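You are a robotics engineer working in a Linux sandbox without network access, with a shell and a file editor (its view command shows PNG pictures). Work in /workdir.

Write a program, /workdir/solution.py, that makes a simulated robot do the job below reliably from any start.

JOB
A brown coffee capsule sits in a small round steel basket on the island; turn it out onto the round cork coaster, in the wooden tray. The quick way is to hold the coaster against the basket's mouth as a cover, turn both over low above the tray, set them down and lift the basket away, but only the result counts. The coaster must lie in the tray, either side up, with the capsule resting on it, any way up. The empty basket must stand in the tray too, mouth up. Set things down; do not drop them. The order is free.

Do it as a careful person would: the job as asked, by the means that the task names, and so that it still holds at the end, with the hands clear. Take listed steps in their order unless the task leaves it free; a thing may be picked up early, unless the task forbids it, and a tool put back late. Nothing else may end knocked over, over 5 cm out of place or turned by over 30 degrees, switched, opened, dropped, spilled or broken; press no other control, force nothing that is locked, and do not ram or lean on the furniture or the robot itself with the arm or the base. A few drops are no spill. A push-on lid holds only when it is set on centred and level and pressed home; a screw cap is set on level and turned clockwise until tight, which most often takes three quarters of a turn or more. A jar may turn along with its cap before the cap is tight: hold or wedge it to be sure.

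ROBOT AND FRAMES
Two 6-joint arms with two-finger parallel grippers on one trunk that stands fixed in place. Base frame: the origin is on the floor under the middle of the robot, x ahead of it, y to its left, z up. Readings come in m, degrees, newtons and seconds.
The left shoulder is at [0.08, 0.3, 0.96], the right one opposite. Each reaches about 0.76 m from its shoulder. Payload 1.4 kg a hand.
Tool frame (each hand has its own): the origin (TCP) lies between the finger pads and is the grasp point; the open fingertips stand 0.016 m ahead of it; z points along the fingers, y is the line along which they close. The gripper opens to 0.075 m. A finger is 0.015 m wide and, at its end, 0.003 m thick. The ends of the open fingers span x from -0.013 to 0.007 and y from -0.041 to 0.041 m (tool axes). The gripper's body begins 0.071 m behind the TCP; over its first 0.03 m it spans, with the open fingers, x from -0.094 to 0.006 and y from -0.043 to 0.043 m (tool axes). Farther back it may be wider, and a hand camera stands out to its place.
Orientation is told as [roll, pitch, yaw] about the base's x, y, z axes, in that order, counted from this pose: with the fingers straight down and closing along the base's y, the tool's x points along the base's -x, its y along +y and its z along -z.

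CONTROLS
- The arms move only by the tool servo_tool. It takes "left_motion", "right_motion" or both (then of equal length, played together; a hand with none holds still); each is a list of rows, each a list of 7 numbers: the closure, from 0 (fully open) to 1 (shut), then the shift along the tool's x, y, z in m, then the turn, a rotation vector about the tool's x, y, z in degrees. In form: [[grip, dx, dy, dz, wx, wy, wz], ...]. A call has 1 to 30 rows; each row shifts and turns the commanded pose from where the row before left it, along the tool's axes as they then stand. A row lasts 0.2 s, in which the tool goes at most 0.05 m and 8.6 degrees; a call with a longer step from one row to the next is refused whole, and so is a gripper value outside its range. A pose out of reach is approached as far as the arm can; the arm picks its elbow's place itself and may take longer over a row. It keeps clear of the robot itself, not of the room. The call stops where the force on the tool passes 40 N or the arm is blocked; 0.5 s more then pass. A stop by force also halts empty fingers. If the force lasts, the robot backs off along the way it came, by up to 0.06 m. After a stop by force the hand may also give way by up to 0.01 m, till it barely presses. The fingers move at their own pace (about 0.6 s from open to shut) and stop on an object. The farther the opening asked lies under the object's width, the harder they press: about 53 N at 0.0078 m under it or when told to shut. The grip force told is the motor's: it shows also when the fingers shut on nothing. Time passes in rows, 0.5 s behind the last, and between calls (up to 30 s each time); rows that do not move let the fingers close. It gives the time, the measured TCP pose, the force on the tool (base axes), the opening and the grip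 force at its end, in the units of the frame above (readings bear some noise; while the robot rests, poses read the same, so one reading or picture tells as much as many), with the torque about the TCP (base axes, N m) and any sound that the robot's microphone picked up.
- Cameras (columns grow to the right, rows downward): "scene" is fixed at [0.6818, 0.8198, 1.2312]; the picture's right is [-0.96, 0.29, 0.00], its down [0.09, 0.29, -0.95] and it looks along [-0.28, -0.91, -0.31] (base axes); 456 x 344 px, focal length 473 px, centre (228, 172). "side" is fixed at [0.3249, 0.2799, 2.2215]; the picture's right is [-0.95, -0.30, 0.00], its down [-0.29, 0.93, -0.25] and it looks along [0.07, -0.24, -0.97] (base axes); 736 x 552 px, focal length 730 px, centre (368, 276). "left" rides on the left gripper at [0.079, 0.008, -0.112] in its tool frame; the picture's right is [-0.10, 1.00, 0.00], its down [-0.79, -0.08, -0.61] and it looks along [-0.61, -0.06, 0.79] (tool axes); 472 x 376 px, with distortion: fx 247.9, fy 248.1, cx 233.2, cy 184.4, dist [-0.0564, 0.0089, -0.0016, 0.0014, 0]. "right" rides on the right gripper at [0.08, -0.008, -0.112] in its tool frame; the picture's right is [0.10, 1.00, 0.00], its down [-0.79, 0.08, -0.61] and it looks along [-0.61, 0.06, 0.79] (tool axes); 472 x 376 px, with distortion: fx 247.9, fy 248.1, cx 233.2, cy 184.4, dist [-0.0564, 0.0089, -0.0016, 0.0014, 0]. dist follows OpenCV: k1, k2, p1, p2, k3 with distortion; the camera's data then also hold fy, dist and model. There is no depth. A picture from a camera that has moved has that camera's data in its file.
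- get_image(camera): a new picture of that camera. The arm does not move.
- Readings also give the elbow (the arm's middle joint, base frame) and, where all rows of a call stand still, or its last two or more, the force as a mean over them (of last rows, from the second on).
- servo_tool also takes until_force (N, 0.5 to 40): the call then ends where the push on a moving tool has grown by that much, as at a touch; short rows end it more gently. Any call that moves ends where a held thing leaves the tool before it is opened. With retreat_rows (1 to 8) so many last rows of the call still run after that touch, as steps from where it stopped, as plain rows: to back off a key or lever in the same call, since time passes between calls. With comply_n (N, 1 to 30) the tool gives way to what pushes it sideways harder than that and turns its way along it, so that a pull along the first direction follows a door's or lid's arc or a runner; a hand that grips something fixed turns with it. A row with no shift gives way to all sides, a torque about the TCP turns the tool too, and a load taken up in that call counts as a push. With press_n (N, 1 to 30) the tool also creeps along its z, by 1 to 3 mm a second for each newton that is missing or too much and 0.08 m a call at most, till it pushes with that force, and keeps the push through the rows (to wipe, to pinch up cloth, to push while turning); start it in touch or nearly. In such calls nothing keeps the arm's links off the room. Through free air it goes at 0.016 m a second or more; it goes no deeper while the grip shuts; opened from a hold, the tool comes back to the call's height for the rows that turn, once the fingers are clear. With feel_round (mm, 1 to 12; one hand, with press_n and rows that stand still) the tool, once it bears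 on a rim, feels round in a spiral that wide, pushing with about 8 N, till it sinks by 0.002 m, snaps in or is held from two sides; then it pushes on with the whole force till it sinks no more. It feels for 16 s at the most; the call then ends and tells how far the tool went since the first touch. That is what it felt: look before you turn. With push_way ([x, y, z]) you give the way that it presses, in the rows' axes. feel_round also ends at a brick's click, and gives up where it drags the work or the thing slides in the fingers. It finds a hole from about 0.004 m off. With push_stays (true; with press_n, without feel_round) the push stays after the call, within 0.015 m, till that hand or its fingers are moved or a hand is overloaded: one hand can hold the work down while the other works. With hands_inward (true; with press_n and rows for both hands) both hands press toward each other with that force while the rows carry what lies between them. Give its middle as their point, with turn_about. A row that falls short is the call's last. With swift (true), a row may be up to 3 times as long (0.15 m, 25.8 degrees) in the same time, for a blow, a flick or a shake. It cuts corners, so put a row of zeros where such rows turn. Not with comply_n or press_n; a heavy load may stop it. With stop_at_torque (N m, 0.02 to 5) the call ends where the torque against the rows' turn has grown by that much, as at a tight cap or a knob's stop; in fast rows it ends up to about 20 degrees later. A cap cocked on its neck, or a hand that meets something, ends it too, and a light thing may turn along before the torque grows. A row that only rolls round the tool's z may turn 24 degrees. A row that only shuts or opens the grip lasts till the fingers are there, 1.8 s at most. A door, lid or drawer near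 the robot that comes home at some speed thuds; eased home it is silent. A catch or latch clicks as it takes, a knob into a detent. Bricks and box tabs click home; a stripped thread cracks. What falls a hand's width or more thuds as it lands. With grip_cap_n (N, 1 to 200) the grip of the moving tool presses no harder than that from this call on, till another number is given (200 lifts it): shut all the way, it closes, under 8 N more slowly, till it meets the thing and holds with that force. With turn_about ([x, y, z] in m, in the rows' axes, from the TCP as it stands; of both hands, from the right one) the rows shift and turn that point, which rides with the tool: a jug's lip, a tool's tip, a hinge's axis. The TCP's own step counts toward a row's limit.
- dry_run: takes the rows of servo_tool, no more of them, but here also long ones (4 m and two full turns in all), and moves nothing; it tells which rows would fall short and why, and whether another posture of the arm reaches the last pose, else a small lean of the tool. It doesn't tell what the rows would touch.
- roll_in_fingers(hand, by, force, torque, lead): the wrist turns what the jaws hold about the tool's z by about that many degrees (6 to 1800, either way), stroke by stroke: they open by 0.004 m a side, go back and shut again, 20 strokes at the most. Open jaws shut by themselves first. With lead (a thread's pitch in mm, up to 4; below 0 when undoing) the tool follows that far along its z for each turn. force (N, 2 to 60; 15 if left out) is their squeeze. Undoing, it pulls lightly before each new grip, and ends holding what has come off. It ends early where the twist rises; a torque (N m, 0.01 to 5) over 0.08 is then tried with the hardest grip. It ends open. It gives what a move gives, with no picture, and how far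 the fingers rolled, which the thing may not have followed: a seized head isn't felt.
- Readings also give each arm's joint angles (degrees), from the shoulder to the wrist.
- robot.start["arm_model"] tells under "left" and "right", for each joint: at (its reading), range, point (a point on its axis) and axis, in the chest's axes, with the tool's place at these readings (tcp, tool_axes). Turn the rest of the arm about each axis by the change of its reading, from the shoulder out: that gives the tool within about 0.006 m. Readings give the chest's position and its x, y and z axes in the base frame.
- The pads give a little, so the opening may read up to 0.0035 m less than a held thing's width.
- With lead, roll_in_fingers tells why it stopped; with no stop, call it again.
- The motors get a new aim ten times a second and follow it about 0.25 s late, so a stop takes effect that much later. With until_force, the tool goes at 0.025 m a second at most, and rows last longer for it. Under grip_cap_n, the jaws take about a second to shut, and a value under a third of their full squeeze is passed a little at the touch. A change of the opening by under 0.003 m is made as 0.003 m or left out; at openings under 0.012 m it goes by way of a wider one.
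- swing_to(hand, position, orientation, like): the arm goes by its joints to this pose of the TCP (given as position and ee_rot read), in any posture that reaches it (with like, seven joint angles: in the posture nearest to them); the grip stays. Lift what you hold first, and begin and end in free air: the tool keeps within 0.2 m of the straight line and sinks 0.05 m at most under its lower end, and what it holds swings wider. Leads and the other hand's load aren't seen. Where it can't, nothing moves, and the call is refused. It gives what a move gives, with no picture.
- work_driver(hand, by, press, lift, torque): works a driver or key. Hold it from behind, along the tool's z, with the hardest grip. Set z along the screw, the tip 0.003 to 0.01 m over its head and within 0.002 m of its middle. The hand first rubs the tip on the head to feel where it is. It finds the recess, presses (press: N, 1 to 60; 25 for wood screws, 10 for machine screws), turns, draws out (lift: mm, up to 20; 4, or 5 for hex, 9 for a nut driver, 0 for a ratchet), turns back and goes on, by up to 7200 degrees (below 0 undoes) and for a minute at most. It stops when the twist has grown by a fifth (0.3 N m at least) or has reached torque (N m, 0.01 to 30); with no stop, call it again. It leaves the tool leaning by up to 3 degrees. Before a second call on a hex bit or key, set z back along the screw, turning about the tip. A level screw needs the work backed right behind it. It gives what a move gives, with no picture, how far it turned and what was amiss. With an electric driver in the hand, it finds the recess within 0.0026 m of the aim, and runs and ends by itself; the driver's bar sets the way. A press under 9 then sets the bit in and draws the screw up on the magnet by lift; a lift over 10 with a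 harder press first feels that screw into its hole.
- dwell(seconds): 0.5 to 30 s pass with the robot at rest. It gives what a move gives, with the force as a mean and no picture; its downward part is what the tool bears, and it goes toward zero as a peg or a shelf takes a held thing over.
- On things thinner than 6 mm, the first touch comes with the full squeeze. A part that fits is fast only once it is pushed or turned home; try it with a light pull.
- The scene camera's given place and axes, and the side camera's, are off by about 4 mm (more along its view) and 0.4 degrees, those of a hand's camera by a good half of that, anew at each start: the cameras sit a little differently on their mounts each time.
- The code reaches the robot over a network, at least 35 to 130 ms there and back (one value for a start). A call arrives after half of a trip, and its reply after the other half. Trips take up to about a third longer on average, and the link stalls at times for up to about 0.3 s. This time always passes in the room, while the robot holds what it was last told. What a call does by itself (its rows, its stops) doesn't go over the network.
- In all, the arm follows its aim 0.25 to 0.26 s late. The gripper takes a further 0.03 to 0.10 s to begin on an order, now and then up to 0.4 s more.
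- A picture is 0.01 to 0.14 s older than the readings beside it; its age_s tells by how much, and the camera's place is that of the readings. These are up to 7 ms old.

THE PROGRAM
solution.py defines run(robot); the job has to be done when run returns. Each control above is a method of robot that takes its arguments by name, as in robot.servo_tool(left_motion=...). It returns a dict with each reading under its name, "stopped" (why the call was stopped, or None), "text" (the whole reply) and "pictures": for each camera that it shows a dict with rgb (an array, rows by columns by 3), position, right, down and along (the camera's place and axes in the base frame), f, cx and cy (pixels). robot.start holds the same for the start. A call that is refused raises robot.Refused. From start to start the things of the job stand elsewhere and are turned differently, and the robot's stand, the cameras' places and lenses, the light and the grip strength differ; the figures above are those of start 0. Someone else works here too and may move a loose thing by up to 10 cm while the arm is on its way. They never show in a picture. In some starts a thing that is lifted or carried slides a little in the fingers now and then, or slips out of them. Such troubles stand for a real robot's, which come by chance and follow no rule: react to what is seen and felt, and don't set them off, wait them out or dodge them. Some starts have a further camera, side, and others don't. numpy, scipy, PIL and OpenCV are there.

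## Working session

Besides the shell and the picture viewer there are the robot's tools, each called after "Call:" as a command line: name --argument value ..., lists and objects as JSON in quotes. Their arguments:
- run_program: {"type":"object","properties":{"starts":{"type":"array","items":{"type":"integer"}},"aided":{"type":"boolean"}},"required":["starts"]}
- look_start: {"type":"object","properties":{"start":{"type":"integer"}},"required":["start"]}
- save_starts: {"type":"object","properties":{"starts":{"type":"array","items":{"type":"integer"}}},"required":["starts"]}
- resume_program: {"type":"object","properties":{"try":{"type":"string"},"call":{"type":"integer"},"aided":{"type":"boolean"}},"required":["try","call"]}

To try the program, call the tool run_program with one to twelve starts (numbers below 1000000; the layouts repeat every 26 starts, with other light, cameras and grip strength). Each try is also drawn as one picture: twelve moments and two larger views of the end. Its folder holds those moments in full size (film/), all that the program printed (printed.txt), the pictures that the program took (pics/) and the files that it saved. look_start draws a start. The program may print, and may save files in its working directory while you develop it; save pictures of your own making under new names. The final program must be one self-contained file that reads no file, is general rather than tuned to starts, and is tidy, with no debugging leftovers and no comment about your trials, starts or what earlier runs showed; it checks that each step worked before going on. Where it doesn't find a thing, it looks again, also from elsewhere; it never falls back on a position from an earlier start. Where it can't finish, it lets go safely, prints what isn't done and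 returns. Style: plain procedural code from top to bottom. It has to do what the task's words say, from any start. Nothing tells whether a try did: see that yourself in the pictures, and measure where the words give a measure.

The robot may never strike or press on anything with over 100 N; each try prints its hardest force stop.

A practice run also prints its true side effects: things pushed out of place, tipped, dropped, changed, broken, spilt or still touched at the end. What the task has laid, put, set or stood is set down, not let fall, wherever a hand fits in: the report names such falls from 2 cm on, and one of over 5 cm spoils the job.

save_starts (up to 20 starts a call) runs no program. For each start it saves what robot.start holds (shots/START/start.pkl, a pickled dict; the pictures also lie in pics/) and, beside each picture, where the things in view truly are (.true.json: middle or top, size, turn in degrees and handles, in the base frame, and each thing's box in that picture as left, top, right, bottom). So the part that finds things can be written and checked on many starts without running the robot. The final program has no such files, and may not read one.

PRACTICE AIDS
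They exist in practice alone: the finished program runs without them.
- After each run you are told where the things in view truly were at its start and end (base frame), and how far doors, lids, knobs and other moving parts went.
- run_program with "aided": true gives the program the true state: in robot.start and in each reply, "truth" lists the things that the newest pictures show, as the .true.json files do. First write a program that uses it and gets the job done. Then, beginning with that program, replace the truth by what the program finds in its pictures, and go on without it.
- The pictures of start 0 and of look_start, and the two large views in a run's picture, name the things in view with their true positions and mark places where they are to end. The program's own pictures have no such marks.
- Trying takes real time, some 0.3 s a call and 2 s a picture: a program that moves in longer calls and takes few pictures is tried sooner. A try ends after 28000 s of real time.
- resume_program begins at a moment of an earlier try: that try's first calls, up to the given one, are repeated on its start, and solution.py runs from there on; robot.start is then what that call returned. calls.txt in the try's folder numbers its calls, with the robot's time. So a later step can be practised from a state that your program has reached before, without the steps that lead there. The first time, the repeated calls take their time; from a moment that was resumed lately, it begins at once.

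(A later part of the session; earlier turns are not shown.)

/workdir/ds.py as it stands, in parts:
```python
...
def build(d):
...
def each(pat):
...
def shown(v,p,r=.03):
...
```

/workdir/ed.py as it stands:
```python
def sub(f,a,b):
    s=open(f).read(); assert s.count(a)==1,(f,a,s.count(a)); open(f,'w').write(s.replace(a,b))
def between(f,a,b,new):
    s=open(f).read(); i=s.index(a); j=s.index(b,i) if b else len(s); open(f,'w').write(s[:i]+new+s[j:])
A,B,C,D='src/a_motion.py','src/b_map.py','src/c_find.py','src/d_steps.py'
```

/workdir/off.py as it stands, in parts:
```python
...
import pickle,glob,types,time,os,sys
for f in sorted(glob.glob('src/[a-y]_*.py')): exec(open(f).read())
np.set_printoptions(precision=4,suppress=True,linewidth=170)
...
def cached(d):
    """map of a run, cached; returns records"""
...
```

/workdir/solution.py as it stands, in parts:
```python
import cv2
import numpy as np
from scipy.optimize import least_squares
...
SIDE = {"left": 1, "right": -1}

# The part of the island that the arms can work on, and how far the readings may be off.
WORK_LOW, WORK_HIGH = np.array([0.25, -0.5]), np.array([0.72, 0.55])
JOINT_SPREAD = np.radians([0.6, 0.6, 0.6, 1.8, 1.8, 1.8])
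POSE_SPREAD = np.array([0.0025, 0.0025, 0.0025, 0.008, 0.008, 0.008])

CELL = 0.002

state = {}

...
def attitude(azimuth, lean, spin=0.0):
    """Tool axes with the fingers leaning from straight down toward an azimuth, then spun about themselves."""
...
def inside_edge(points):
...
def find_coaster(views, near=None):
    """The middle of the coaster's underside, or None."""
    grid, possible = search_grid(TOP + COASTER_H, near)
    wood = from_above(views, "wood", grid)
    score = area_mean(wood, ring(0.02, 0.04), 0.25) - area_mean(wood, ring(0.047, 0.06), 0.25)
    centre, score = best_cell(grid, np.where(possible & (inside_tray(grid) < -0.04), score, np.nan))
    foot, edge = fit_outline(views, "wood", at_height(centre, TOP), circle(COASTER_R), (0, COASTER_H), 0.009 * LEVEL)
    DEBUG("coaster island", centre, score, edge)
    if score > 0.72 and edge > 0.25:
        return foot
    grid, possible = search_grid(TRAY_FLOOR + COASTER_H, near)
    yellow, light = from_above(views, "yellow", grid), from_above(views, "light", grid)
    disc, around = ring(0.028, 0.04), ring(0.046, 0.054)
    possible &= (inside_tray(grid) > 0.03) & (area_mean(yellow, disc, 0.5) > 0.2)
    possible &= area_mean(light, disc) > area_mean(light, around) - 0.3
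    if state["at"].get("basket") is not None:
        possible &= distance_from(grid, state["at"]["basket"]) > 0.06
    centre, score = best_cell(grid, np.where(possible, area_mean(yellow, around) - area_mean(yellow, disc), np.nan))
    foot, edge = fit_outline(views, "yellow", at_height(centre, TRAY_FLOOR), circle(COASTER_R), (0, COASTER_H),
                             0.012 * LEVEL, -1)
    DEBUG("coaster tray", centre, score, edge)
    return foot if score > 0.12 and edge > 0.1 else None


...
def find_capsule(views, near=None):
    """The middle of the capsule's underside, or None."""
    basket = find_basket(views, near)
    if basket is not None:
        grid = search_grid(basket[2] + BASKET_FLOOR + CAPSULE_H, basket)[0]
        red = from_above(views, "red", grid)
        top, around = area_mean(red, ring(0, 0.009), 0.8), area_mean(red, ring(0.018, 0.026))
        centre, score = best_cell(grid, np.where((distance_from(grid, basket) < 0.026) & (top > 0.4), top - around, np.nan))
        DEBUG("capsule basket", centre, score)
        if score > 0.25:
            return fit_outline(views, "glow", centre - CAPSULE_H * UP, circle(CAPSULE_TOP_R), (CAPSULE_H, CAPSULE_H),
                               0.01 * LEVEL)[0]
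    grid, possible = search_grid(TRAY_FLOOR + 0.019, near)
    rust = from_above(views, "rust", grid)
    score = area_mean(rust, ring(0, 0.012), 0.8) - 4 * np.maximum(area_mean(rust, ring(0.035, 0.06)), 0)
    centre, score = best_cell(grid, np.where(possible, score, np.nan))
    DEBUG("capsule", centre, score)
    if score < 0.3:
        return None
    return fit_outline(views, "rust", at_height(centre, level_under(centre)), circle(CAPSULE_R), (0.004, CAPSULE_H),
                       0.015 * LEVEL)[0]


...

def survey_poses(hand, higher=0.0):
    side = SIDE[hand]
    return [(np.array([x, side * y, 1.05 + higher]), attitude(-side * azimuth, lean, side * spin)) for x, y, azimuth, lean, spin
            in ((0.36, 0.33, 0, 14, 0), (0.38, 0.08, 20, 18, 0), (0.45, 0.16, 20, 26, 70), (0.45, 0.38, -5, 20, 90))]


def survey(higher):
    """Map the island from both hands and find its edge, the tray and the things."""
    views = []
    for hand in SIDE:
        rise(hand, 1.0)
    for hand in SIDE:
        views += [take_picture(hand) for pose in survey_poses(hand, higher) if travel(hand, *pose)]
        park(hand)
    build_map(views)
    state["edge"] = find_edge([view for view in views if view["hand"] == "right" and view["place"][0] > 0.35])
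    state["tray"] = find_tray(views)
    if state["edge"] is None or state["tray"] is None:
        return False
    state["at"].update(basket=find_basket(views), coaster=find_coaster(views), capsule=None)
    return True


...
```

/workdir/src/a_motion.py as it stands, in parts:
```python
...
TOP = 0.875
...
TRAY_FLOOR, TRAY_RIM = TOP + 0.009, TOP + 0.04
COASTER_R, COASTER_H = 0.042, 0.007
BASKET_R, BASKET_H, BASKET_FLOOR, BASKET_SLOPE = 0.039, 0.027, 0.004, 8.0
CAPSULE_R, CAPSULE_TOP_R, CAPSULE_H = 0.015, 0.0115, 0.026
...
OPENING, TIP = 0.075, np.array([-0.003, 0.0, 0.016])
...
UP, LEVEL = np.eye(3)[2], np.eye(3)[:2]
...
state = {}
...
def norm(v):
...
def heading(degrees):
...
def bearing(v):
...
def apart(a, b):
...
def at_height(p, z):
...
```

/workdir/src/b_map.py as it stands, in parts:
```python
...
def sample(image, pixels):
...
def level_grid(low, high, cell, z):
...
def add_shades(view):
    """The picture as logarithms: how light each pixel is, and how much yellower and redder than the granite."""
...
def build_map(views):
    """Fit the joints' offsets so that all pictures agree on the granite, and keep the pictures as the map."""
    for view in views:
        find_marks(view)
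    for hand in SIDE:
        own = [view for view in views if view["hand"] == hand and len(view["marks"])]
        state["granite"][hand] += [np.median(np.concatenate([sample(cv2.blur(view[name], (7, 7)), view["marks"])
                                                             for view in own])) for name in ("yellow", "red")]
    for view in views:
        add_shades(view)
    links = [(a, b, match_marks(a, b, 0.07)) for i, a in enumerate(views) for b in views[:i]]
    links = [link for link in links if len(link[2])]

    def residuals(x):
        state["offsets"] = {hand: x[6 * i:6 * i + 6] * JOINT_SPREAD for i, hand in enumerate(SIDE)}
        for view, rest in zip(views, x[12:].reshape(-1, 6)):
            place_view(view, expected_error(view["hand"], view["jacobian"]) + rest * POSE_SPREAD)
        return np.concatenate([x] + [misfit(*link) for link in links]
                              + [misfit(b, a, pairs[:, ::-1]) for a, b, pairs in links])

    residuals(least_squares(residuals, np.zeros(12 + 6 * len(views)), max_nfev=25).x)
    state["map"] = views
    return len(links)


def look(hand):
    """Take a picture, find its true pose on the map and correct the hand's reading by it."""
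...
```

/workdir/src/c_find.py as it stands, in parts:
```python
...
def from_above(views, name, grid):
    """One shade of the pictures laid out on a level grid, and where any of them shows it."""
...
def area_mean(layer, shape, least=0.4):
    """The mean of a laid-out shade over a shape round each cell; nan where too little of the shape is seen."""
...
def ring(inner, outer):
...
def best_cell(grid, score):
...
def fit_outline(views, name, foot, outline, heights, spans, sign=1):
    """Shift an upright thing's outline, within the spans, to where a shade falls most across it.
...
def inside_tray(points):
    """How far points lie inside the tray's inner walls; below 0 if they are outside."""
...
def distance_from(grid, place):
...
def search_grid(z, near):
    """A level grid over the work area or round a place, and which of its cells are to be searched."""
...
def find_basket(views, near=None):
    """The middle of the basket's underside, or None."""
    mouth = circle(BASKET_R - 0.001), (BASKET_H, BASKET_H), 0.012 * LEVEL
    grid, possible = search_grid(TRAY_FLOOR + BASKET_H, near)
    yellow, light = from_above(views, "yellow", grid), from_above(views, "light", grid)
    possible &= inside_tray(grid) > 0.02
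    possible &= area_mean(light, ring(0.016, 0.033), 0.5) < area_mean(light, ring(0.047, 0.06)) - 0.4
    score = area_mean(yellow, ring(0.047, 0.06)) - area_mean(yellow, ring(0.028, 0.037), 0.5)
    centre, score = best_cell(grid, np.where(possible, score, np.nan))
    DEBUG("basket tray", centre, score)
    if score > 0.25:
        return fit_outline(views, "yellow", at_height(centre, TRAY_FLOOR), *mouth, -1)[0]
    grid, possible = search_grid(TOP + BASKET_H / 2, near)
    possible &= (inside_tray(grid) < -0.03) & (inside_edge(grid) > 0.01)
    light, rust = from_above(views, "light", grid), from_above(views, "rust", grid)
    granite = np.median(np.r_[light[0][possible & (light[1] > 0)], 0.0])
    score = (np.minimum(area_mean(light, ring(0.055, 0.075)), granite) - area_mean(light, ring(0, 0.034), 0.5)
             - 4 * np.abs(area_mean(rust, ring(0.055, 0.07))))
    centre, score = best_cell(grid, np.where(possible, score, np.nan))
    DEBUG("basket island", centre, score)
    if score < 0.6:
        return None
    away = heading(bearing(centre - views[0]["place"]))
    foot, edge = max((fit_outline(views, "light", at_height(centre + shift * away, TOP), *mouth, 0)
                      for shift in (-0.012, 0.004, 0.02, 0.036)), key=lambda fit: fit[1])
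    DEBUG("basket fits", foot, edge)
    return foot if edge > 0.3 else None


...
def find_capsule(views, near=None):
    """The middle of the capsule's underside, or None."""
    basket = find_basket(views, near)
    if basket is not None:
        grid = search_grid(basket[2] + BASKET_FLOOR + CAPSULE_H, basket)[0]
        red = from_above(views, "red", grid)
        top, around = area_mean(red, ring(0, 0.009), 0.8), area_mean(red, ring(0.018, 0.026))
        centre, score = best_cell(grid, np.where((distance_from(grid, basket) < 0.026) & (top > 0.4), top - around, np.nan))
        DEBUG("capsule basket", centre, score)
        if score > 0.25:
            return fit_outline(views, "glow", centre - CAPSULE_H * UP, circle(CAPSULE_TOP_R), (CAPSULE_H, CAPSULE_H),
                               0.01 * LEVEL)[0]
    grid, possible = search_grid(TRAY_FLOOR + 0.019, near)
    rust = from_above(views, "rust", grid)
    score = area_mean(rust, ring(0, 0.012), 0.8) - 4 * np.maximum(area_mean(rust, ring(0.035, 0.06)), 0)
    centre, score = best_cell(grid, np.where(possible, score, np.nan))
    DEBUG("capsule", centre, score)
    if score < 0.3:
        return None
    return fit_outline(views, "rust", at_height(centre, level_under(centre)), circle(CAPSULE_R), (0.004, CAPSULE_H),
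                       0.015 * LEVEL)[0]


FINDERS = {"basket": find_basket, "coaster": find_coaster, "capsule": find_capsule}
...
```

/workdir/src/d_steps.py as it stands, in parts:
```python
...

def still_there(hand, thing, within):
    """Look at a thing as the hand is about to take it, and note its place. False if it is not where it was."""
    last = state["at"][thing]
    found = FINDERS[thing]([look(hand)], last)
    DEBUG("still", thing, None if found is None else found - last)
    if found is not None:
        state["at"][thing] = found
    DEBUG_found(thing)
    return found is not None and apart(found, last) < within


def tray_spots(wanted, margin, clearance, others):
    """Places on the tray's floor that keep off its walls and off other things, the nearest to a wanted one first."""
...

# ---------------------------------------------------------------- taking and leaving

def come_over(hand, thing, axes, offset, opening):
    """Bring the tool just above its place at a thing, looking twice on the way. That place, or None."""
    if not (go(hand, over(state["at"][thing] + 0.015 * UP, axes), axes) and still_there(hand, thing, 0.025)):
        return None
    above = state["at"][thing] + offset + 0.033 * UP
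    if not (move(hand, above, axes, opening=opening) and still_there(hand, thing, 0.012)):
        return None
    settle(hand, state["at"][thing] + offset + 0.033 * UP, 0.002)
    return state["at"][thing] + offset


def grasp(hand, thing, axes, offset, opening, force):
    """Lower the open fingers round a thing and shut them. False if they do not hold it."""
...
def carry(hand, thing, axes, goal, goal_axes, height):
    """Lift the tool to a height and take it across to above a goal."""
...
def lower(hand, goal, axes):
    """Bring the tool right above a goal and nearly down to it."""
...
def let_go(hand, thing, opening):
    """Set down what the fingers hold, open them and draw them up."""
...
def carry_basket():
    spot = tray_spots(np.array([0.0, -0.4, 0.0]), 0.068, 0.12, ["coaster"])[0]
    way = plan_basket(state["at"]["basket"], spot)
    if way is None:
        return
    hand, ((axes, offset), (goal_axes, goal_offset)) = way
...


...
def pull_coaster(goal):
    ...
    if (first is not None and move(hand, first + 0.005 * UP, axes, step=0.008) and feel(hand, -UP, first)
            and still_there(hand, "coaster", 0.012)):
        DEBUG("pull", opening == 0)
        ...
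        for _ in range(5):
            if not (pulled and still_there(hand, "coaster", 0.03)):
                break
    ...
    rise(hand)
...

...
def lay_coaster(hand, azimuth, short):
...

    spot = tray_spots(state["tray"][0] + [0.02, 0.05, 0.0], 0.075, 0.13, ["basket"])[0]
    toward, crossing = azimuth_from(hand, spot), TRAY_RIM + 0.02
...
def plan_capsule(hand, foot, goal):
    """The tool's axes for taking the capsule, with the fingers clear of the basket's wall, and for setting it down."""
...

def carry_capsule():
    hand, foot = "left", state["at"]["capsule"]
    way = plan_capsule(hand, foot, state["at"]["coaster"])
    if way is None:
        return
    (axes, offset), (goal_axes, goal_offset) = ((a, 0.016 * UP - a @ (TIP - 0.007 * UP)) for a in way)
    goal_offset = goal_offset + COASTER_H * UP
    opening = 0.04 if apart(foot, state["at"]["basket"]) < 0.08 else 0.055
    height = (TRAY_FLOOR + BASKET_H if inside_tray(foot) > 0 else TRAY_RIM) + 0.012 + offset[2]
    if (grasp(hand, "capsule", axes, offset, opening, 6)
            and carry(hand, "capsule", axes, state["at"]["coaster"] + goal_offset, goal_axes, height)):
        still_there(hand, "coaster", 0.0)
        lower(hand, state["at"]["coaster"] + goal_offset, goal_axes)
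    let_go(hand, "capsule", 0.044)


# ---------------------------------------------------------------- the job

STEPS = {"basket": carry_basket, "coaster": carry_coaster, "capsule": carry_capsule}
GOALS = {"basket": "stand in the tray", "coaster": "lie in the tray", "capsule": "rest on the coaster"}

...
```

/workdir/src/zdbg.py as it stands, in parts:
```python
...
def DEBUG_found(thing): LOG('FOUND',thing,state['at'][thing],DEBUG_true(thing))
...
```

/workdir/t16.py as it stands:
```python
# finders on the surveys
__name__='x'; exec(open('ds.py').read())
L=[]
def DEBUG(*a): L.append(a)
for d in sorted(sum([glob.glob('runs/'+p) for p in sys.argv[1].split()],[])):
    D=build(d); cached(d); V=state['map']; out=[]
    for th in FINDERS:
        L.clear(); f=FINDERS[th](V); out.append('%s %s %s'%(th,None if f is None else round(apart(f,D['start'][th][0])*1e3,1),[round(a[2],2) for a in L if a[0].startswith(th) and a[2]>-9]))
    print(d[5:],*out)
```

```bash
cd /workdir; python3 - <<'E'
exec(open('ed.py').read())
between(D,'def still_there','# ---------------------------------------------------------------- taking','''def look_again(hand, thing):
    """Look at a thing from where the hand is and note its place. How far that is from the last one."""
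    last = state["at"][thing]
    found = FINDERS[thing]([look(hand)], last)
    DEBUG("still", thing, None if found is None else found - last)
    if found is None:
        return np.inf
    state["at"][thing] = found
    DEBUG_found(thing)
    return apart(found, last)


def tray_spot(wanted, margin, other, clearance):
    """The place on the tray's floor, nearest to a wanted one, that keeps off the walls and off another thing."""
    spots = level_grid(state["tray"][0] - 0.2, state["tray"][0] + 0.2, 0.005, TRAY_FLOOR)
    score = -distance_from(spots, wanted)
    if state["at"][other] is not None:
        score -= 10 * np.maximum(clearance - distance_from(spots, state["at"][other]), 0)
    return best_cell(spots, np.where(inside_tray(spots) > margin, score, np.nan))[0]


''')
sub(D,'still_there(hand, thing, 0.025))','look_again(hand, thing) < 0.025)')
sub(D,'still_there(hand, thing, 0.012))','look_again(hand, thing) < 0.012)')
sub(D,'still_there(hand, "coaster", 0.012))','look_again(hand, "coaster") < 0.012)')
sub(D,'still_there(hand, "coaster", 0.03))','look_again(hand, "coaster") < 0.03)')
sub(D,'tray_spots(np.array([0.0, -0.4, 0.0]), 0.068, 0.12, ["coaster"])[0]','tray_spot(np.array([0.0, -0.4, 0.0]), 0.068, "coaster", 0.12)')
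sub(D,'tray_spots(state["tray"][0] + [0.02, 0.05, 0.0], 0.075, 0.13, ["basket"])[0]','tray_spot(state["tray"][0] + [0.02, 0.05, 0.0], 0.075, "basket", 0.13)')
between(D,'def carry_capsule','# ---------------------------------------------------------------- the job','''def carry_capsule():
    """Lift the capsule out of the basket, or from where else it lies, and set it on the coaster."""
    hand, foot, basket = "left", state["at"]["capsule"], state["at"]["basket"]
    way = plan_capsule(hand, foot, state["at"]["coaster"])
    if way is None:
        return
    (axes, offset), (goal_axes, goal_offset) = ((a, 0.016 * UP - a @ (TIP - 0.007 * UP)) for a in way)
    opening = 0.04 if apart(foot, basket) < 0.08 else 0.055
    if 0.012 < apart(foot, basket) < BASKET_R:
        opening, offset = 0.036, offset + min(apart(foot, basket) - 0.012, 0.006) * heading(bearing(basket - foot))
    goal_offset = goal_offset + COASTER_H * UP
    height = (TRAY_FLOOR + BASKET_H if inside_tray(foot) > 0 else TRAY_RIM) + 0.012 + offset[2]
    if (grasp(hand, "capsule", axes, offset, opening, 6)
            and carry(hand, "capsule", axes, state["at"]["coaster"] + goal_offset, goal_axes, height)):
        look_again(hand, "coaster")
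        lower(hand, state["at"]["coaster"] + goal_offset, goal_axes)
    let_go(hand, "capsule", 0.044)


''')
sub(C,'''        if score > 0.25:
            return fit_outline(views, "glow"''','''        if score > 0.25:
            state["at"]["basket"] = basket
            return fit_outline(views, "glow"''')
sub(C,'''    """The middle of the capsule's underside, or None."""''','''    """The middle of the capsule's underside, or None. If it is in the basket, the basket's place is noted too."""''')
sub(B,'''        state["granite"][hand] += [np.median(np.concatenate([sample(cv2.blur(view[name], (7, 7)), view["marks"])
                                                             for view in own])) for name in ("yellow", "red")]
''','''        for i, name in enumerate(("yellow", "red") if own else ()):
            shades = [sample(cv2.blur(view[name], (7, 7)), view["marks"]) for view in own]
            state["granite"][hand][i] += np.median(np.concatenate(shades))
''')
E
cat > fin.py <<'E'
# builds the plain program from src/ without the debug hooks
import glob,re,sys
s=''.join(open(f).read() for f in sorted(glob.glob('src/[a-y]_*.py')))
s=re.sub(r'^ *DEBUG\w*\(.*\)\n','',s,flags=re.M)
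s=re.sub(r' and DEBUG_snap\([^()]*\)','',s)
assert 'DEBUG' not in s
open(sys.argv[1],'w').write(s)
for i,l in enumerate(s.split('\n')):
    if len(l)>120: print(i+1,len(l),l)
E
python3 fin.py v/final.py; python3 -m pyflakes v/final.py; python3 t16.py '012_start0 013_start2[0-4] 014_start4[4-9]'
```

```text
614 124         centre, score = best_cell(grid, np.where((distance_from(grid, basket) < 0.026) & (top > 0.4), top - around, np.nan))
702 128     return [(np.array([x, side * y, 1.05 + higher]), attitude(-side * azimuth, lean, side * spin)) for x, y, azimuth, lean, spin
891 128         goals, lane = [foot + (0.0135 - inside_edge(foot)) * inward], np.array([foot[0], np.clip(foot[1], -0.215, -0.135), TOP])
012_start0 basket 2.8 [1.11, 0.52] coaster 1.8 [0.95] capsule 6.6 [0.33]
013_start20 basket 0.9 [1.35, 0.52] coaster 0.6 [0.96] capsule 4.0 [0.35]
013_start21 basket 1.0 [-0.14, 1.06, 0.51] coaster 0.7 [0.98] capsule 3.3 [0.38]
013_start22 basket 1.5 [1.19, 0.51] coaster 1.0 [0.95] capsule 3.1 [0.32]
013_start23 basket 0.3 [1.29, 0.53] coaster 0.2 [0.97] capsule 4.5 [0.37]
013_start24 basket 1.8 [-0.07, 1.09, 0.51] coaster 1.2 [0.9] capsule 3.4 [0.35]
014_start44 basket 2.3 [-0.24, 0.92, 0.48] coaster 1.5 [0.78] capsule 5.0 [0.31]
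014_start45 basket 0.8 [1.1, 0.47] coaster 0.5 [0.9] capsule 3.2 [0.26]
014_start46 basket 0.5 [1.31, 0.52] coaster 0.4 [0.96] capsule 2.2 [0.35]
014_start47 basket 0.4 [1.32, 0.5] coaster 0.3 [0.98] capsule 2.9 [0.35]
014_start48 basket 1.6 [1.12, 0.53] coaster 1.1 [0.93] capsule 4.2 [0.37]
014_start49 basket 1.6 [-0.11, 0.95, 0.47] coaster 1.1 [0.96] capsule 3.5 [0.3]
python3.13: No module named pyflakes
```

```bash
cd /workdir; cat > t28.py <<'E'
# margins of the capsule finder on the looks of the runs
__name__='x'; exec(open('ds.py').read())
S={}
for d,i,v,t,D in each(sys.argv[1]):
    if 'basket' in t and inside_tray(t['basket'][0])>0 and shown(v,t['basket'][0],.035)>.55 and norm(v['place']-t['basket'][0])<.26:
        b=at_height(t['basket'][0],TRAY_FLOOR); grid=search_grid(b[2]+BASKET_FLOOR+CAPSULE_H,b)[0]; red=from_above([v],'red',grid)
        top,around=area_mean(red,ring(0,.009),.8),area_mean(red,ring(.018,.026))
        c,s=best_cell(grid,np.where((distance_from(grid,b)<.026)&(top>.3),top-around,np.nan)); k=np.argmin(distance_from(grid,c))
        full='capsule' in t and apart(t['capsule'][0],b)<.03
        S.setdefault(('basket',full),[]).append((round(s,2),round(float(top.ravel()[k]),2),d[4:],i))
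    if 'capsule' in t and 'coaster' in t and apart(t['capsule'][0],t['coaster'][0])<.03 and t['capsule'][0][2]<.91 and shown(v,t['capsule'][0],.015)>.9 and norm(v['place']-t['capsule'][0])<.26:
        grid,ok=search_grid(TRAY_FLOOR+.019,t['capsule'][0]); rust=from_above([v],'rust',grid)
        sc=area_mean(rust,ring(0,.012),.8)-4*np.maximum(area_mean(rust,ring(.035,.06)),0)
        S.setdefault(('coaster',True),[]).append((round(best_cell(grid,np.where(distance_from(grid,t['capsule'][0])<.03,sc,np.nan))[1],2),0,d[4:],i))
        S.setdefault(('coaster',False),[]).append((round(best_cell(grid,np.where(ok&(distance_from(grid,t['capsule'][0])>.04),sc,np.nan))[1],2),0,d[4:],i))
for k,l in S.items():
    print(k,len(l),sorted(l,reverse=not k[1])[:7])
    if k==('basket',True): print('  by top',sorted(l,key=lambda x:x[1])[:7])
E
cat > t29.py <<'E'
# the island's coaster score in the surveys: true, and best elsewhere; redness of both
__name__='x'; exec(open('ds.py').read())
for d in sorted(sum([glob.glob('runs/'+p) for p in sys.argv[1].split()],[])):
    D=build(d); cached(d); V=state['map']; [add_shades(v) for v in V]; c=D['start']['coaster'][0]; out=d[5:]
    for vs in (V,V[4:]):
        grid,ok=search_grid(TOP+COASTER_H,None); wood=from_above(vs,'wood',grid); ok&=inside_tray(grid)<-.04
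        sc=area_mean(wood,ring(.02,.04),.25)-area_mean(wood,ring(.047,.06),.25); ru=area_mean(from_above(vs,'rust',grid),ring(.02,.04),.25)
        for m in (distance_from(grid,c)<.02,distance_from(grid,c)>.09):
            p,s=best_cell(grid,np.where(ok&m,sc,np.nan)); out+='  | %.2f rust %.2f'%(s,ru.ravel()[np.argmin(distance_from(grid,p))])
    print(out,p.round(2),np.round([D['scale'],D['rot']],2))
E
(python3 t28.py '012_* 013_* 014_start4[0-24-9] 014_start20 016_start44 016_start41' > v/o1.txt 2>&1 & python3 t29.py '012_* 013_* 014_start4[0-24-9]' > v/o2.txt 2>&1; wait); cat v/o1.txt v/o2.txt
```

```text
('basket', True) 100 [(0.25, 0.59, 'start41', 17), (0.26, 0.58, 'start41', 17), (0.26, 0.6, 'start41', 35), (0.27, 0.56, 'start44', 38), (0.28, 0.53, 'start44', 40), (0.28, 0.57, 'start44', 17), (0.28, 0.59, 'start41', 40)]
  by top [(0.32, 0.5, 'start21', 37), (0.38, 0.51, 'start49', 36), (0.35, 0.51, 'start41', 37), (0.31, 0.52, 'start21', 16), (0.37, 0.52, 'start40', 36), (0.37, 0.52, 'start41', 42), (0.34, 0.52, 'start42', 43)]
('coaster', True) 61 [(0.36, 0, 'start42', 51), (0.49, 0, 'start32', 44), (0.49, 0, 'start44', 76), (0.49, 0, 'start45', 44), (0.49, 0, 'start48', 51), (0.5, 0, 'start21', 43), (0.5, 0, 'start41', 44)]
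('coaster', False) 61 [(0.14, 0, 'start14', 36), (0.11, 0, 'start47', 46), (0.11, 0, 'start47', 45), (0.11, 0, 'start45', 46), (0.11, 0, 'start45', 45), (0.11, 0, 'start45', 43), (0.1, 0, 'start47', 43)]
('basket', False) 17 [(0.18, 0.4, 'start20', 50), (0.18, 0.36, 'start45', 44), (0.17, 0.35, 'start46', 47), (0.16, 0.36, 'start47', 44), (0.16, 0.3, 'start44', 75), (0.16, 0.3, 'start44', 52), (0.14, 0.3, 'start44', 74)]
012_start0  | 0.95 rust 0.01  | 0.27 rust 0.09  | 0.96 rust 0.01  | 0.33 rust -0.04 [0.57 0.42 0.88] [ 1.   -0.24]
012_start2  | 0.95 rust 0.00  | 0.53 rust 0.19  | 0.95 rust 0.00  | 0.52 rust 0.19 [ 0.47 -0.55  0.88] [1.01 0.78]
012_start4  | 0.93 rust 0.00  | 0.55 rust -0.10  | 0.93 rust 0.00  | 0.53 rust 0.00 [0.7  0.35 0.88] [1.01 2.07]
012_start5  | 0.98 rust 0.02  | 0.49 rust -0.06  | 0.98 rust 0.02  | 0.63 rust -0.01 [0.72 0.31 0.88] [1.01 0.72]
012_start7  | 0.98 rust 0.02  | 0.49 rust 0.17  | 0.99 rust 0.02  | 0.49 rust 0.17 [ 0.47 -0.55  0.88] [ 1.   -0.07]
012_start9  | 0.97 rust 0.02  | 0.48 rust 0.59  | 0.97 rust 0.01  | 0.49 rust -0.16 [0.68 0.36 0.88] [1.01 0.01]
013_start11  | 0.96 rust 0.02  | 0.48 rust -0.02  | 0.96 rust 0.02  | 0.50 rust -0.02 [0.68 0.2  0.88] [ 1.01 -0.59]
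013_start14  | 0.98 rust 0.05  | 0.48 rust 0.61  | 0.99 rust 0.05  | 0.50 rust 0.61 [ 0.72 -0.3   0.88] [ 1.   -0.29]
013_start17  | 0.97 rust 0.02  | 0.51 rust 0.01  | 0.97 rust 0.02  | 0.49 rust 0.60 [ 0.72 -0.29  0.88] [1.01 1.51]
013_start18  | 0.95 rust -0.01  | 0.52 rust 0.54  | 0.97 rust -0.01  | 0.53 rust 0.54 [ 0.72 -0.27  0.88] [1.   2.71]
013_start20  | 0.95 rust 0.02  | 0.50 rust 0.59  | 0.96 rust 0.02  | 0.50 rust 0.59 [ 0.71 -0.36  0.88] [1.01 0.26]
013_start21  | 0.98 rust 0.04  | 0.63 rust -0.09  | 0.98 rust 0.04  | 0.44 rust -0.01 [0.68 0.21 0.88] [1.01 0.01]
013_start22  | 0.95 rust -0.01  | 0.49 rust -0.07  | 0.96 rust -0.01  | 0.49 rust -0.07 [0.64 0.54 0.88] [ 1.  -0.1]
013_start23  | 0.96 rust 0.02  | 0.49 rust -0.06  | 0.96 rust 0.02  | 0.44 rust 0.61 [ 0.71 -0.29  0.88] [1.01 0.97]
013_start24  | 0.91 rust 0.00  | 0.53 rust -0.08  | 0.92 rust -0.00  | 0.47 rust 0.01 [0.5  0.54 0.88] [ 1.01 -0.38]
013_start32  | 0.98 rust 0.02  | 0.50 rust 0.56  | 0.99 rust 0.02  | 0.70 rust -0.05 [0.67 0.37 0.88] [ 1.   -0.21]
013_start34  | 0.95 rust 0.01  | 0.48 rust 0.22  | 0.95 rust 0.01  | 0.54 rust -0.04 [0.52 0.62 0.88] [1.01 0.69]
013_start36  | 0.99 rust -0.00  | 0.54 rust -0.09  | 1.00 rust -0.00  | 0.55 rust -0.01 [0.7  0.23 0.88] [1.01 1.4 ]
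014_start40  | 0.96 rust 0.03  | 0.66 rust -0.08  | 0.96 rust 0.02  | 0.34 rust 0.61 [ 0.72 -0.3   0.88] [1.   0.02]
014_start41  | 0.98 rust 0.02  | 0.61 rust 0.23  | 0.99 rust 0.02  | 0.60 rust 0.23 [ 0.46 -0.54  0.88] [1.   2.28]
014_start42  | 0.91 rust 0.01  | 0.70 rust -0.11  | 0.94 rust 0.01  | 0.57 rust -0.08 [0.69 0.33 0.88] [1.01 0.12]
014_start44  | 0.90 rust -0.00  | 0.66 rust -0.12  | 0.91 rust -0.00  | 0.47 rust 0.51 [ 0.72 -0.27  0.88] [1.   2.92]
014_start45  | 0.97 rust -0.03  | 0.45 rust 0.52  | 0.97 rust -0.03  | 0.47 rust 0.53 [ 0.67 -0.31  0.88] [1.01 0.47]
014_start46  | 0.96 rust -0.01  | 0.52 rust -0.09  | 0.97 rust -0.02  | 0.52 rust -0.08 [0.62 0.47 0.88] [1.01 0.03]
014_start47  | 0.97 rust 0.00  | 0.50 rust 0.58  | 0.97 rust 0.00  | 0.60 rust -0.04 [0.71 0.22 0.88] [ 1.01 -0.51]
014_start48  | 0.93 rust 0.03  | 0.52 rust -0.04  | 0.93 rust 0.03  | 0.42 rust -0.08 [0.64 0.54 0.88] [ 1.01 -0.04]
014_start49  | 0.97 rust 0.03  | 0.62 rust -0.09  | 0.97 rust 0.03  | 0.44 rust 0.54 [ 0.71 -0.29  0.88] [1.01 0.84]
```

```bash
cd /workdir; python3 - <<'E'
exec(open('ed.py').read())
sub(C,'if score > 0.72 and edge > 0.25:','if score > 0.76 and edge > 0.25:')
sub(C,'''        centre, score = best_cell(grid, np.where((distance_from(grid, basket) < 0.026) & (top > 0.4), top - around, np.nan))
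''','''        possible = (distance_from(grid, basket) < 0.026) & (top > 0.42)
        centre, score = best_cell(grid, np.where(possible, top - around, np.nan))
''')
sub(C,'''        if score > 0.25:
            state["at"]''','''        if score > 0.21:
            state["at"]''')
sub(C,'''    if score < 0.3:
        return None
    return fit_outline(views, "rust"''','''    if score < 0.27:
        return None
    return fit_outline(views, "rust"''')
between(D,'def survey_poses','def survey(','''def survey_poses(hand, higher=0.0):
    """Four poses from which a hand's camera shows its half of the island."""
    side = SIDE[hand]
    return [(np.array([x, side * y, 1.05 + higher]), attitude(-side * azimuth, lean, side * spin))
            for x, y, azimuth, lean, spin in ((0.36, 0.33, 0, 14, 0), (0.38, 0.08, 20, 18, 0),
                                              (0.45, 0.16, 20, 26, 70), (0.45, 0.38, -5, 20, 90))]


''')
sub(D,'''        goals, lane = [foot + (0.0135 - inside_edge(foot)) * inward], np.array([foot[0], np.clip(foot[1], -0.215, -0.135), TOP])
''','''        goals = [foot + (0.0135 - inside_edge(foot)) * inward]
        lane = np.array([foot[0], np.clip(foot[1], *PINCH_LANE), TOP])
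''')
sub(A,'''# The part of the island that the arms can work on, and how far the readings may be off.
WORK_LOW, WORK_HIGH = np.array([0.25, -0.5]), np.array([0.72, 0.55])
JOINT_SPREAD''','''# The part of the island that the arms can work on, and the stretch of y where the left hand can lie nearly level.
WORK_LOW, WORK_HIGH = np.array([0.25, -0.5]), np.array([0.72, 0.55])
PINCH_LANE = (-0.215, -0.135)

# How far the joints' readings may be off, and a single pose beyond that (radians, m).
JOINT_SPREAD''')
sub(A,'''
CELL = 0.002
''','''
# The cell of the grids on which things are searched.
CELL = 0.002
''')
sub(A,'''import cv2
''','''"""Put the basket and the coaster into the tray, and the capsule from the basket onto the coaster.

The hands' cameras map the granite first. Every later picture is placed on that map, which corrects the readings
of the soft arms. A "read" pose is one as the robot tells it, a "true" pose is one on the map.
"""
import cv2
''')
E
python3 fin.py solution.py; python3 -c "import ast;ast.parse(open('/workdir/solution.py').read())"; wc solution.py
```

```text
 1059  6014 48667 solution.py
```

Call:
run_program --starts '[101,202,303,404,505,606,707,808,909,1010,1111,1212]'

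```text
start 101: the program ran to its end; ended at 186 s after 140 calls; force stops 0; side effects: none; picture: runs/019_start101/film.png
truly, at the start (base frame, m): cork coaster middle [0.491, -0.211, 0.878], turned -173.0 degrees; wooden tray top [0.476, 0.261, 0.884], turned -81.0 degrees; coffee capsule middle [0.51, -0.07, 0.892], turned -90.0 degrees; moka basket middle [0.51, -0.07, 0.888], turned -90.0 degrees; wooden tray middle [0.476, 0.261, 0.895], turned -81.0 degrees; egg middle [0.733, -0.267, 0.9], turned 167.0 degrees; egg middle [0.745, -0.323, 0.9], turned 157.0 degrees; earthenware dish middle [0.75, -0.29, 0.891], turned 85.0 degrees
truly, at the end (base frame, m): cork coaster middle [0.5, 0.3, 0.887], turned -136.0 degrees; wooden tray top [0.476, 0.261, 0.884], turned -82.0 degrees; coffee capsule middle [0.507, 0.296, 0.904], turned -71.0 degrees; moka basket middle [0.439, 0.154, 0.897], turned -95.0 degrees; wooden tray middle [0.476, 0.261, 0.895], turned -82.0 degrees

start 202: the program ran to its end; ended at 207 s after 162 calls; force stops 0; side effects: none; picture: runs/019_start202/film.png
truly, at the start (base frame, m): cork coaster middle [0.57, -0.274, 0.878], turned -55.0 degrees; wooden tray top [0.51, 0.2, 0.884], turned -90.0 degrees; coffee capsule middle [0.51, -0.12, 0.892], turned -90.0 degrees; moka basket middle [0.51, -0.12, 0.888], turned -90.0 degrees; wooden tray middle [0.51, 0.2, 0.895], turned -90.0 degrees; egg middle [0.733, -0.317, 0.9], turned 167.0 degrees; egg middle [0.745, -0.373, 0.9], turned 157.0 degrees; earthenware dish middle [0.75, -0.34, 0.891], turned 85.0 degrees
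truly, at the end (base frame, m): cork coaster middle [0.52, 0.245, 0.887], turned -26.0 degrees; wooden tray top [0.51, 0.2, 0.884], turned -90.0 degrees; coffee capsule middle [0.525, 0.241, 0.904], turned -74.0 degrees; moka basket middle [0.454, 0.107, 0.897], turned -97.0 degrees; wooden tray middle [0.51, 0.2, 0.895], turned -90.0 degrees

start 303: the program ran to its end; ended at 192 s after 141 calls; force stops 0; side effects: none; picture: runs/019_start303/film.png
truly, at the start (base frame, m): cork coaster middle [0.475, -0.242, 0.878], turned 40.0 degrees; wooden tray top [0.51, 0.25, 0.884], turned -90.0 degrees; coffee capsule middle [0.51, -0.07, 0.892], turned -90.0 degrees; moka basket middle [0.51, -0.07, 0.888], turned -90.0 degrees; wooden tray middle [0.51, 0.25, 0.895], turned -90.0 degrees; egg middle [0.733, -0.267, 0.9], turned 167.0 degrees; egg middle [0.745, -0.323, 0.9], turned 157.0 degrees; earthenware dish middle [0.75, -0.29, 0.891], turned 85.0 degrees
truly, at the end (base frame, m): cork coaster middle [0.525, 0.293, 0.887], turned 71.0 degrees; wooden tray top [0.51, 0.25, 0.884], turned -90.0 degrees; coffee capsule middle [0.531, 0.291, 0.904], turned -53.0 degrees; moka basket middle [0.451, 0.158, 0.897], turned -72.0 degrees; wooden tray middle [0.51, 0.25, 0.895], turned -90.0 degrees

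start 404: the program ran to its end; ended at 213 s after 174 calls; force stops 0; side effects: none; picture: runs/019_start404/film.png
truly, at the start (base frame, m): cork coaster middle [0.474, -0.228, 0.878], turned -123.0 degrees; wooden tray top [0.51, 0.25, 0.884], turned -90.0 degrees; coffee capsule middle [0.51, -0.07, 0.892], turned -90.0 degrees; moka basket middle [0.51, -0.07, 0.888], turned -90.0 degrees; wooden tray middle [0.51, 0.25, 0.895], turned -90.0 degrees; egg middle [0.733, -0.267, 0.9], turned 167.0 degrees; egg middle [0.745, -0.323, 0.9], turned 157.0 degrees; earthenware dish middle [0.75, -0.29, 0.891], turned 85.0 degrees
truly, at the end (base frame, m): cork coaster middle [0.529, 0.291, 0.887], turned -100.0 degrees; wooden tray top [0.51, 0.25, 0.884], turned -90.0 degrees; coffee capsule middle [0.535, 0.289, 0.904], turned -51.0 degrees; moka basket middle [0.459, 0.157, 0.897], turned -71.0 degrees; wooden tray middle [0.51, 0.25, 0.895], turned -90.0 degrees

start 505: the program ran to its end; ended at 185 s after 142 calls; force stops 0; side effects: none; picture: runs/019_start505/film.png
truly, at the start (base frame, m): cork coaster middle [0.454, -0.22, 0.878], turned -161.0 degrees; wooden tray top [0.427, 0.263, 0.884], turned 85.0 degrees; coffee capsule middle [0.46, -0.07, 0.892], turned -90.0 degrees; moka basket middle [0.46, -0.07, 0.888], turned -90.0 degrees; wooden tray middle [0.427, 0.263, 0.895], turned 85.0 degrees; egg middle [0.695, -0.323, 0.9], turned 157.0 degrees; egg middle [0.683, -0.267, 0.9], turned 167.0 degrees; teaspoon middle [0.68, -0.45, 0.877], turned -21.0 degrees; earthenware dish middle [0.7, -0.29, 0.891], turned 85.0 degrees
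truly, at the end (base frame, m): cork coaster middle [0.444, 0.303, 0.887], turned -121.0 degrees; wooden tray top [0.427, 0.263, 0.884], turned 85.0 degrees; coffee capsule middle [0.452, 0.3, 0.904], turned -53.0 degrees; moka basket middle [0.364, 0.178, 0.897], turned -74.0 degrees; wooden tray middle [0.427, 0.263, 0.895], turned 85.0 degrees

start 606: the program ran to its end; ended at 333 s after 187 calls; force stops 0; side effects: none; picture: runs/019_start606/film.png
truly, at the start (base frame, m): cork coaster middle [0.515, -0.183, 0.878], turned 5.0 degrees; wooden tray top [0.526, 0.31, 0.884], turned -100.0 degrees; coffee capsule middle [0.56, -0.02, 0.892], turned -90.0 degrees; moka basket middle [0.56, -0.02, 0.888], turned -90.0 degrees; wooden tray middle [0.526, 0.31, 0.895], turned -100.0 degrees
truly, at the end (base frame, m): cork coaster middle [0.515, -0.183, 0.878], turned 5.0 degrees; wooden tray top [0.526, 0.31, 0.884], turned -100.0 degrees; coffee capsule middle [0.56, -0.02, 0.892], turned -90.0 degrees; moka basket middle [0.56, -0.02, 0.888], turned -90.0 degrees; wooden tray middle [0.526, 0.31, 0.895], turned -100.0 degrees
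Not done: the basket was not seen to stand in the tray.
Not done: the coaster was not seen to lie in the tray.
Not done: the capsule was not seen to rest on the coaster.

start 707: the program ran to its end; ended at 179 s after 139 calls; force stops 0; side effects: none; picture: runs/019_start707/film.png
truly, at the start (base frame, m): cork coaster middle [0.468, -0.233, 0.878], turned 53.0 degrees; wooden tray top [0.479, 0.241, 0.884], turned 80.0 degrees; coffee capsule middle [0.51, -0.07, 0.892], turned -90.0 degrees; moka basket middle [0.51, -0.07, 0.888], turned -90.0 degrees; wooden tray middle [0.479, 0.241, 0.895], turned 80.0 degrees; egg middle [0.733, -0.267, 0.9], turned 167.0 degrees; egg middle [0.745, -0.323, 0.9], turned 157.0 degrees; earthenware dish middle [0.75, -0.29, 0.891], turned 85.0 degrees
truly, at the end (base frame, m): cork coaster middle [0.494, 0.285, 0.887], turned 75.0 degrees; wooden tray top [0.479, 0.241, 0.884], turned 80.0 degrees; coffee capsule middle [0.498, 0.284, 0.904], turned -72.0 degrees; moka basket middle [0.408, 0.162, 0.897], turned -90.0 degrees; wooden tray middle [0.479, 0.241, 0.895], turned 80.0 degrees

start 808: the program ran to its end; ended at 193 s after 143 calls; force stops 0; side effects: none; picture: runs/019_start808/film.png
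truly, at the start (base frame, m): cork coaster middle [0.504, -0.192, 0.878], turned -4.0 degrees; wooden tray top [0.51, 0.3, 0.884], turned -90.0 degrees; coffee capsule middle [0.51, -0.02, 0.892], turned -90.0 degrees; moka basket middle [0.51, -0.02, 0.888], turned -90.0 degrees; wooden tray middle [0.51, 0.3, 0.895], turned -90.0 degrees; egg middle [0.733, -0.217, 0.9], turned 167.0 degrees; egg middle [0.745, -0.273, 0.9], turned 157.0 degrees; earthenware dish middle [0.75, -0.24, 0.891], turned 85.0 degrees
truly, at the end (base frame, m): cork coaster middle [0.523, 0.339, 0.887], turned 30.0 degrees; wooden tray top [0.51, 0.3, 0.884], turned -90.0 degrees; coffee capsule middle [0.532, 0.338, 0.904], turned -73.0 degrees; moka basket middle [0.453, 0.208, 0.897], turned -76.0 degrees; wooden tray middle [0.51, 0.3, 0.895], turned -90.0 degrees

start 909: the program ran to its end; ended at 231 s after 177 calls; force stops 0; side effects: none; picture: runs/019_start909/film.png
truly, at the start (base frame, m): cork coaster middle [0.43, -0.274, 0.878], turned -78.0 degrees; wooden tray top [0.51, 0.2, 0.884], turned -90.0 degrees; coffee capsule middle [0.51, -0.12, 0.892], turned -90.0 degrees; moka basket middle [0.51, -0.12, 0.888], turned -90.0 degrees; wooden tray middle [0.51, 0.2, 0.895], turned -90.0 degrees
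truly, at the end (base frame, m): cork coaster middle [0.531, 0.241, 0.887], turned -65.0 degrees; wooden tray top [0.51, 0.2, 0.884], turned -90.0 degrees; coffee capsule middle [0.537, 0.238, 0.904], turned -81.0 degrees; moka basket middle [0.456, 0.107, 0.897], turned -100.0 degrees; wooden tray middle [0.51, 0.2, 0.895], turned -90.0 degrees

start 1010: the program ran to its end; ended at 210 s after 165 calls; force stops 0; side effects: none; picture: runs/019_start1010/film.png
truly, at the start (base frame, m): cork coaster middle [0.547, -0.254, 0.878], turned -157.0 degrees; wooden tray top [0.489, 0.27, 0.884], turned 83.0 degrees; coffee capsule middle [0.51, -0.07, 0.892], turned -90.0 degrees; moka basket middle [0.51, -0.07, 0.888], turned -90.0 degrees; wooden tray middle [0.489, 0.27, 0.895], turned 83.0 degrees; egg middle [0.733, -0.267, 0.9], turned 167.0 degrees; egg middle [0.745, -0.323, 0.9], turned 157.0 degrees; earthenware dish middle [0.75, -0.29, 0.891], turned 85.0 degrees
truly, at the end (base frame, m): cork coaster middle [0.512, 0.313, 0.887], turned -121.0 degrees; wooden tray top [0.489, 0.27, 0.884], turned 83.0 degrees; coffee capsule middle [0.516, 0.31, 0.904], turned -56.0 degrees; moka basket middle [0.437, 0.185, 0.897], turned -68.0 degrees; wooden tray middle [0.489, 0.27, 0.895], turned 83.0 degrees

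start 1111: the program ran to its end; ended at 177 s after 139 calls; force stops 0; side effects: none; picture: runs/019_start1111/film.png
truly, at the start (base frame, m): cork coaster middle [0.377, -0.232, 0.878], turned -21.0 degrees; wooden tray top [0.453, 0.215, 0.884], turned 89.0 degrees; coffee capsule middle [0.46, -0.07, 0.892], turned -90.0 degrees; moka basket middle [0.46, -0.07, 0.888], turned -90.0 degrees; wooden tray middle [0.453, 0.215, 0.895], turned 89.0 degrees; earthenware dish middle [0.7, -0.29, 0.891], turned 85.0 degrees
truly, at the end (base frame, m): cork coaster middle [0.467, 0.256, 0.887], turned 10.0 degrees; wooden tray top [0.453, 0.215, 0.884], turned 89.0 degrees; coffee capsule middle [0.475, 0.251, 0.904], turned -72.0 degrees; moka basket middle [0.402, 0.114, 0.897], turned -92.0 degrees; wooden tray middle [0.453, 0.215, 0.895], turned 89.0 degrees

start 1212: the program ran to its end; ended at 202 s after 162 calls; force stops 0; side effects: none; picture: runs/019_start1212/film.png
truly, at the start (base frame, m): cork coaster middle [0.585, -0.251, 0.878], turned 127.0 degrees; wooden tray top [0.517, 0.229, 0.884], turned 89.0 degrees; coffee capsule middle [0.56, -0.07, 0.892], turned -90.0 degrees; moka basket middle [0.56, -0.07, 0.888], turned -90.0 degrees; wooden tray middle [0.517, 0.229, 0.895], turned 89.0 degrees
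truly, at the end (base frame, m): cork coaster middle [0.534, 0.272, 0.887], turned 159.0 degrees; wooden tray top [0.517, 0.229, 0.884], turned 89.0 degrees; coffee capsule middle [0.539, 0.267, 0.904], turned -84.0 degrees; moka basket middle [0.469, 0.137, 0.897], turned -94.0 degrees; wooden tray middle [0.517, 0.229, 0.895], turned 89.0 degrees
```

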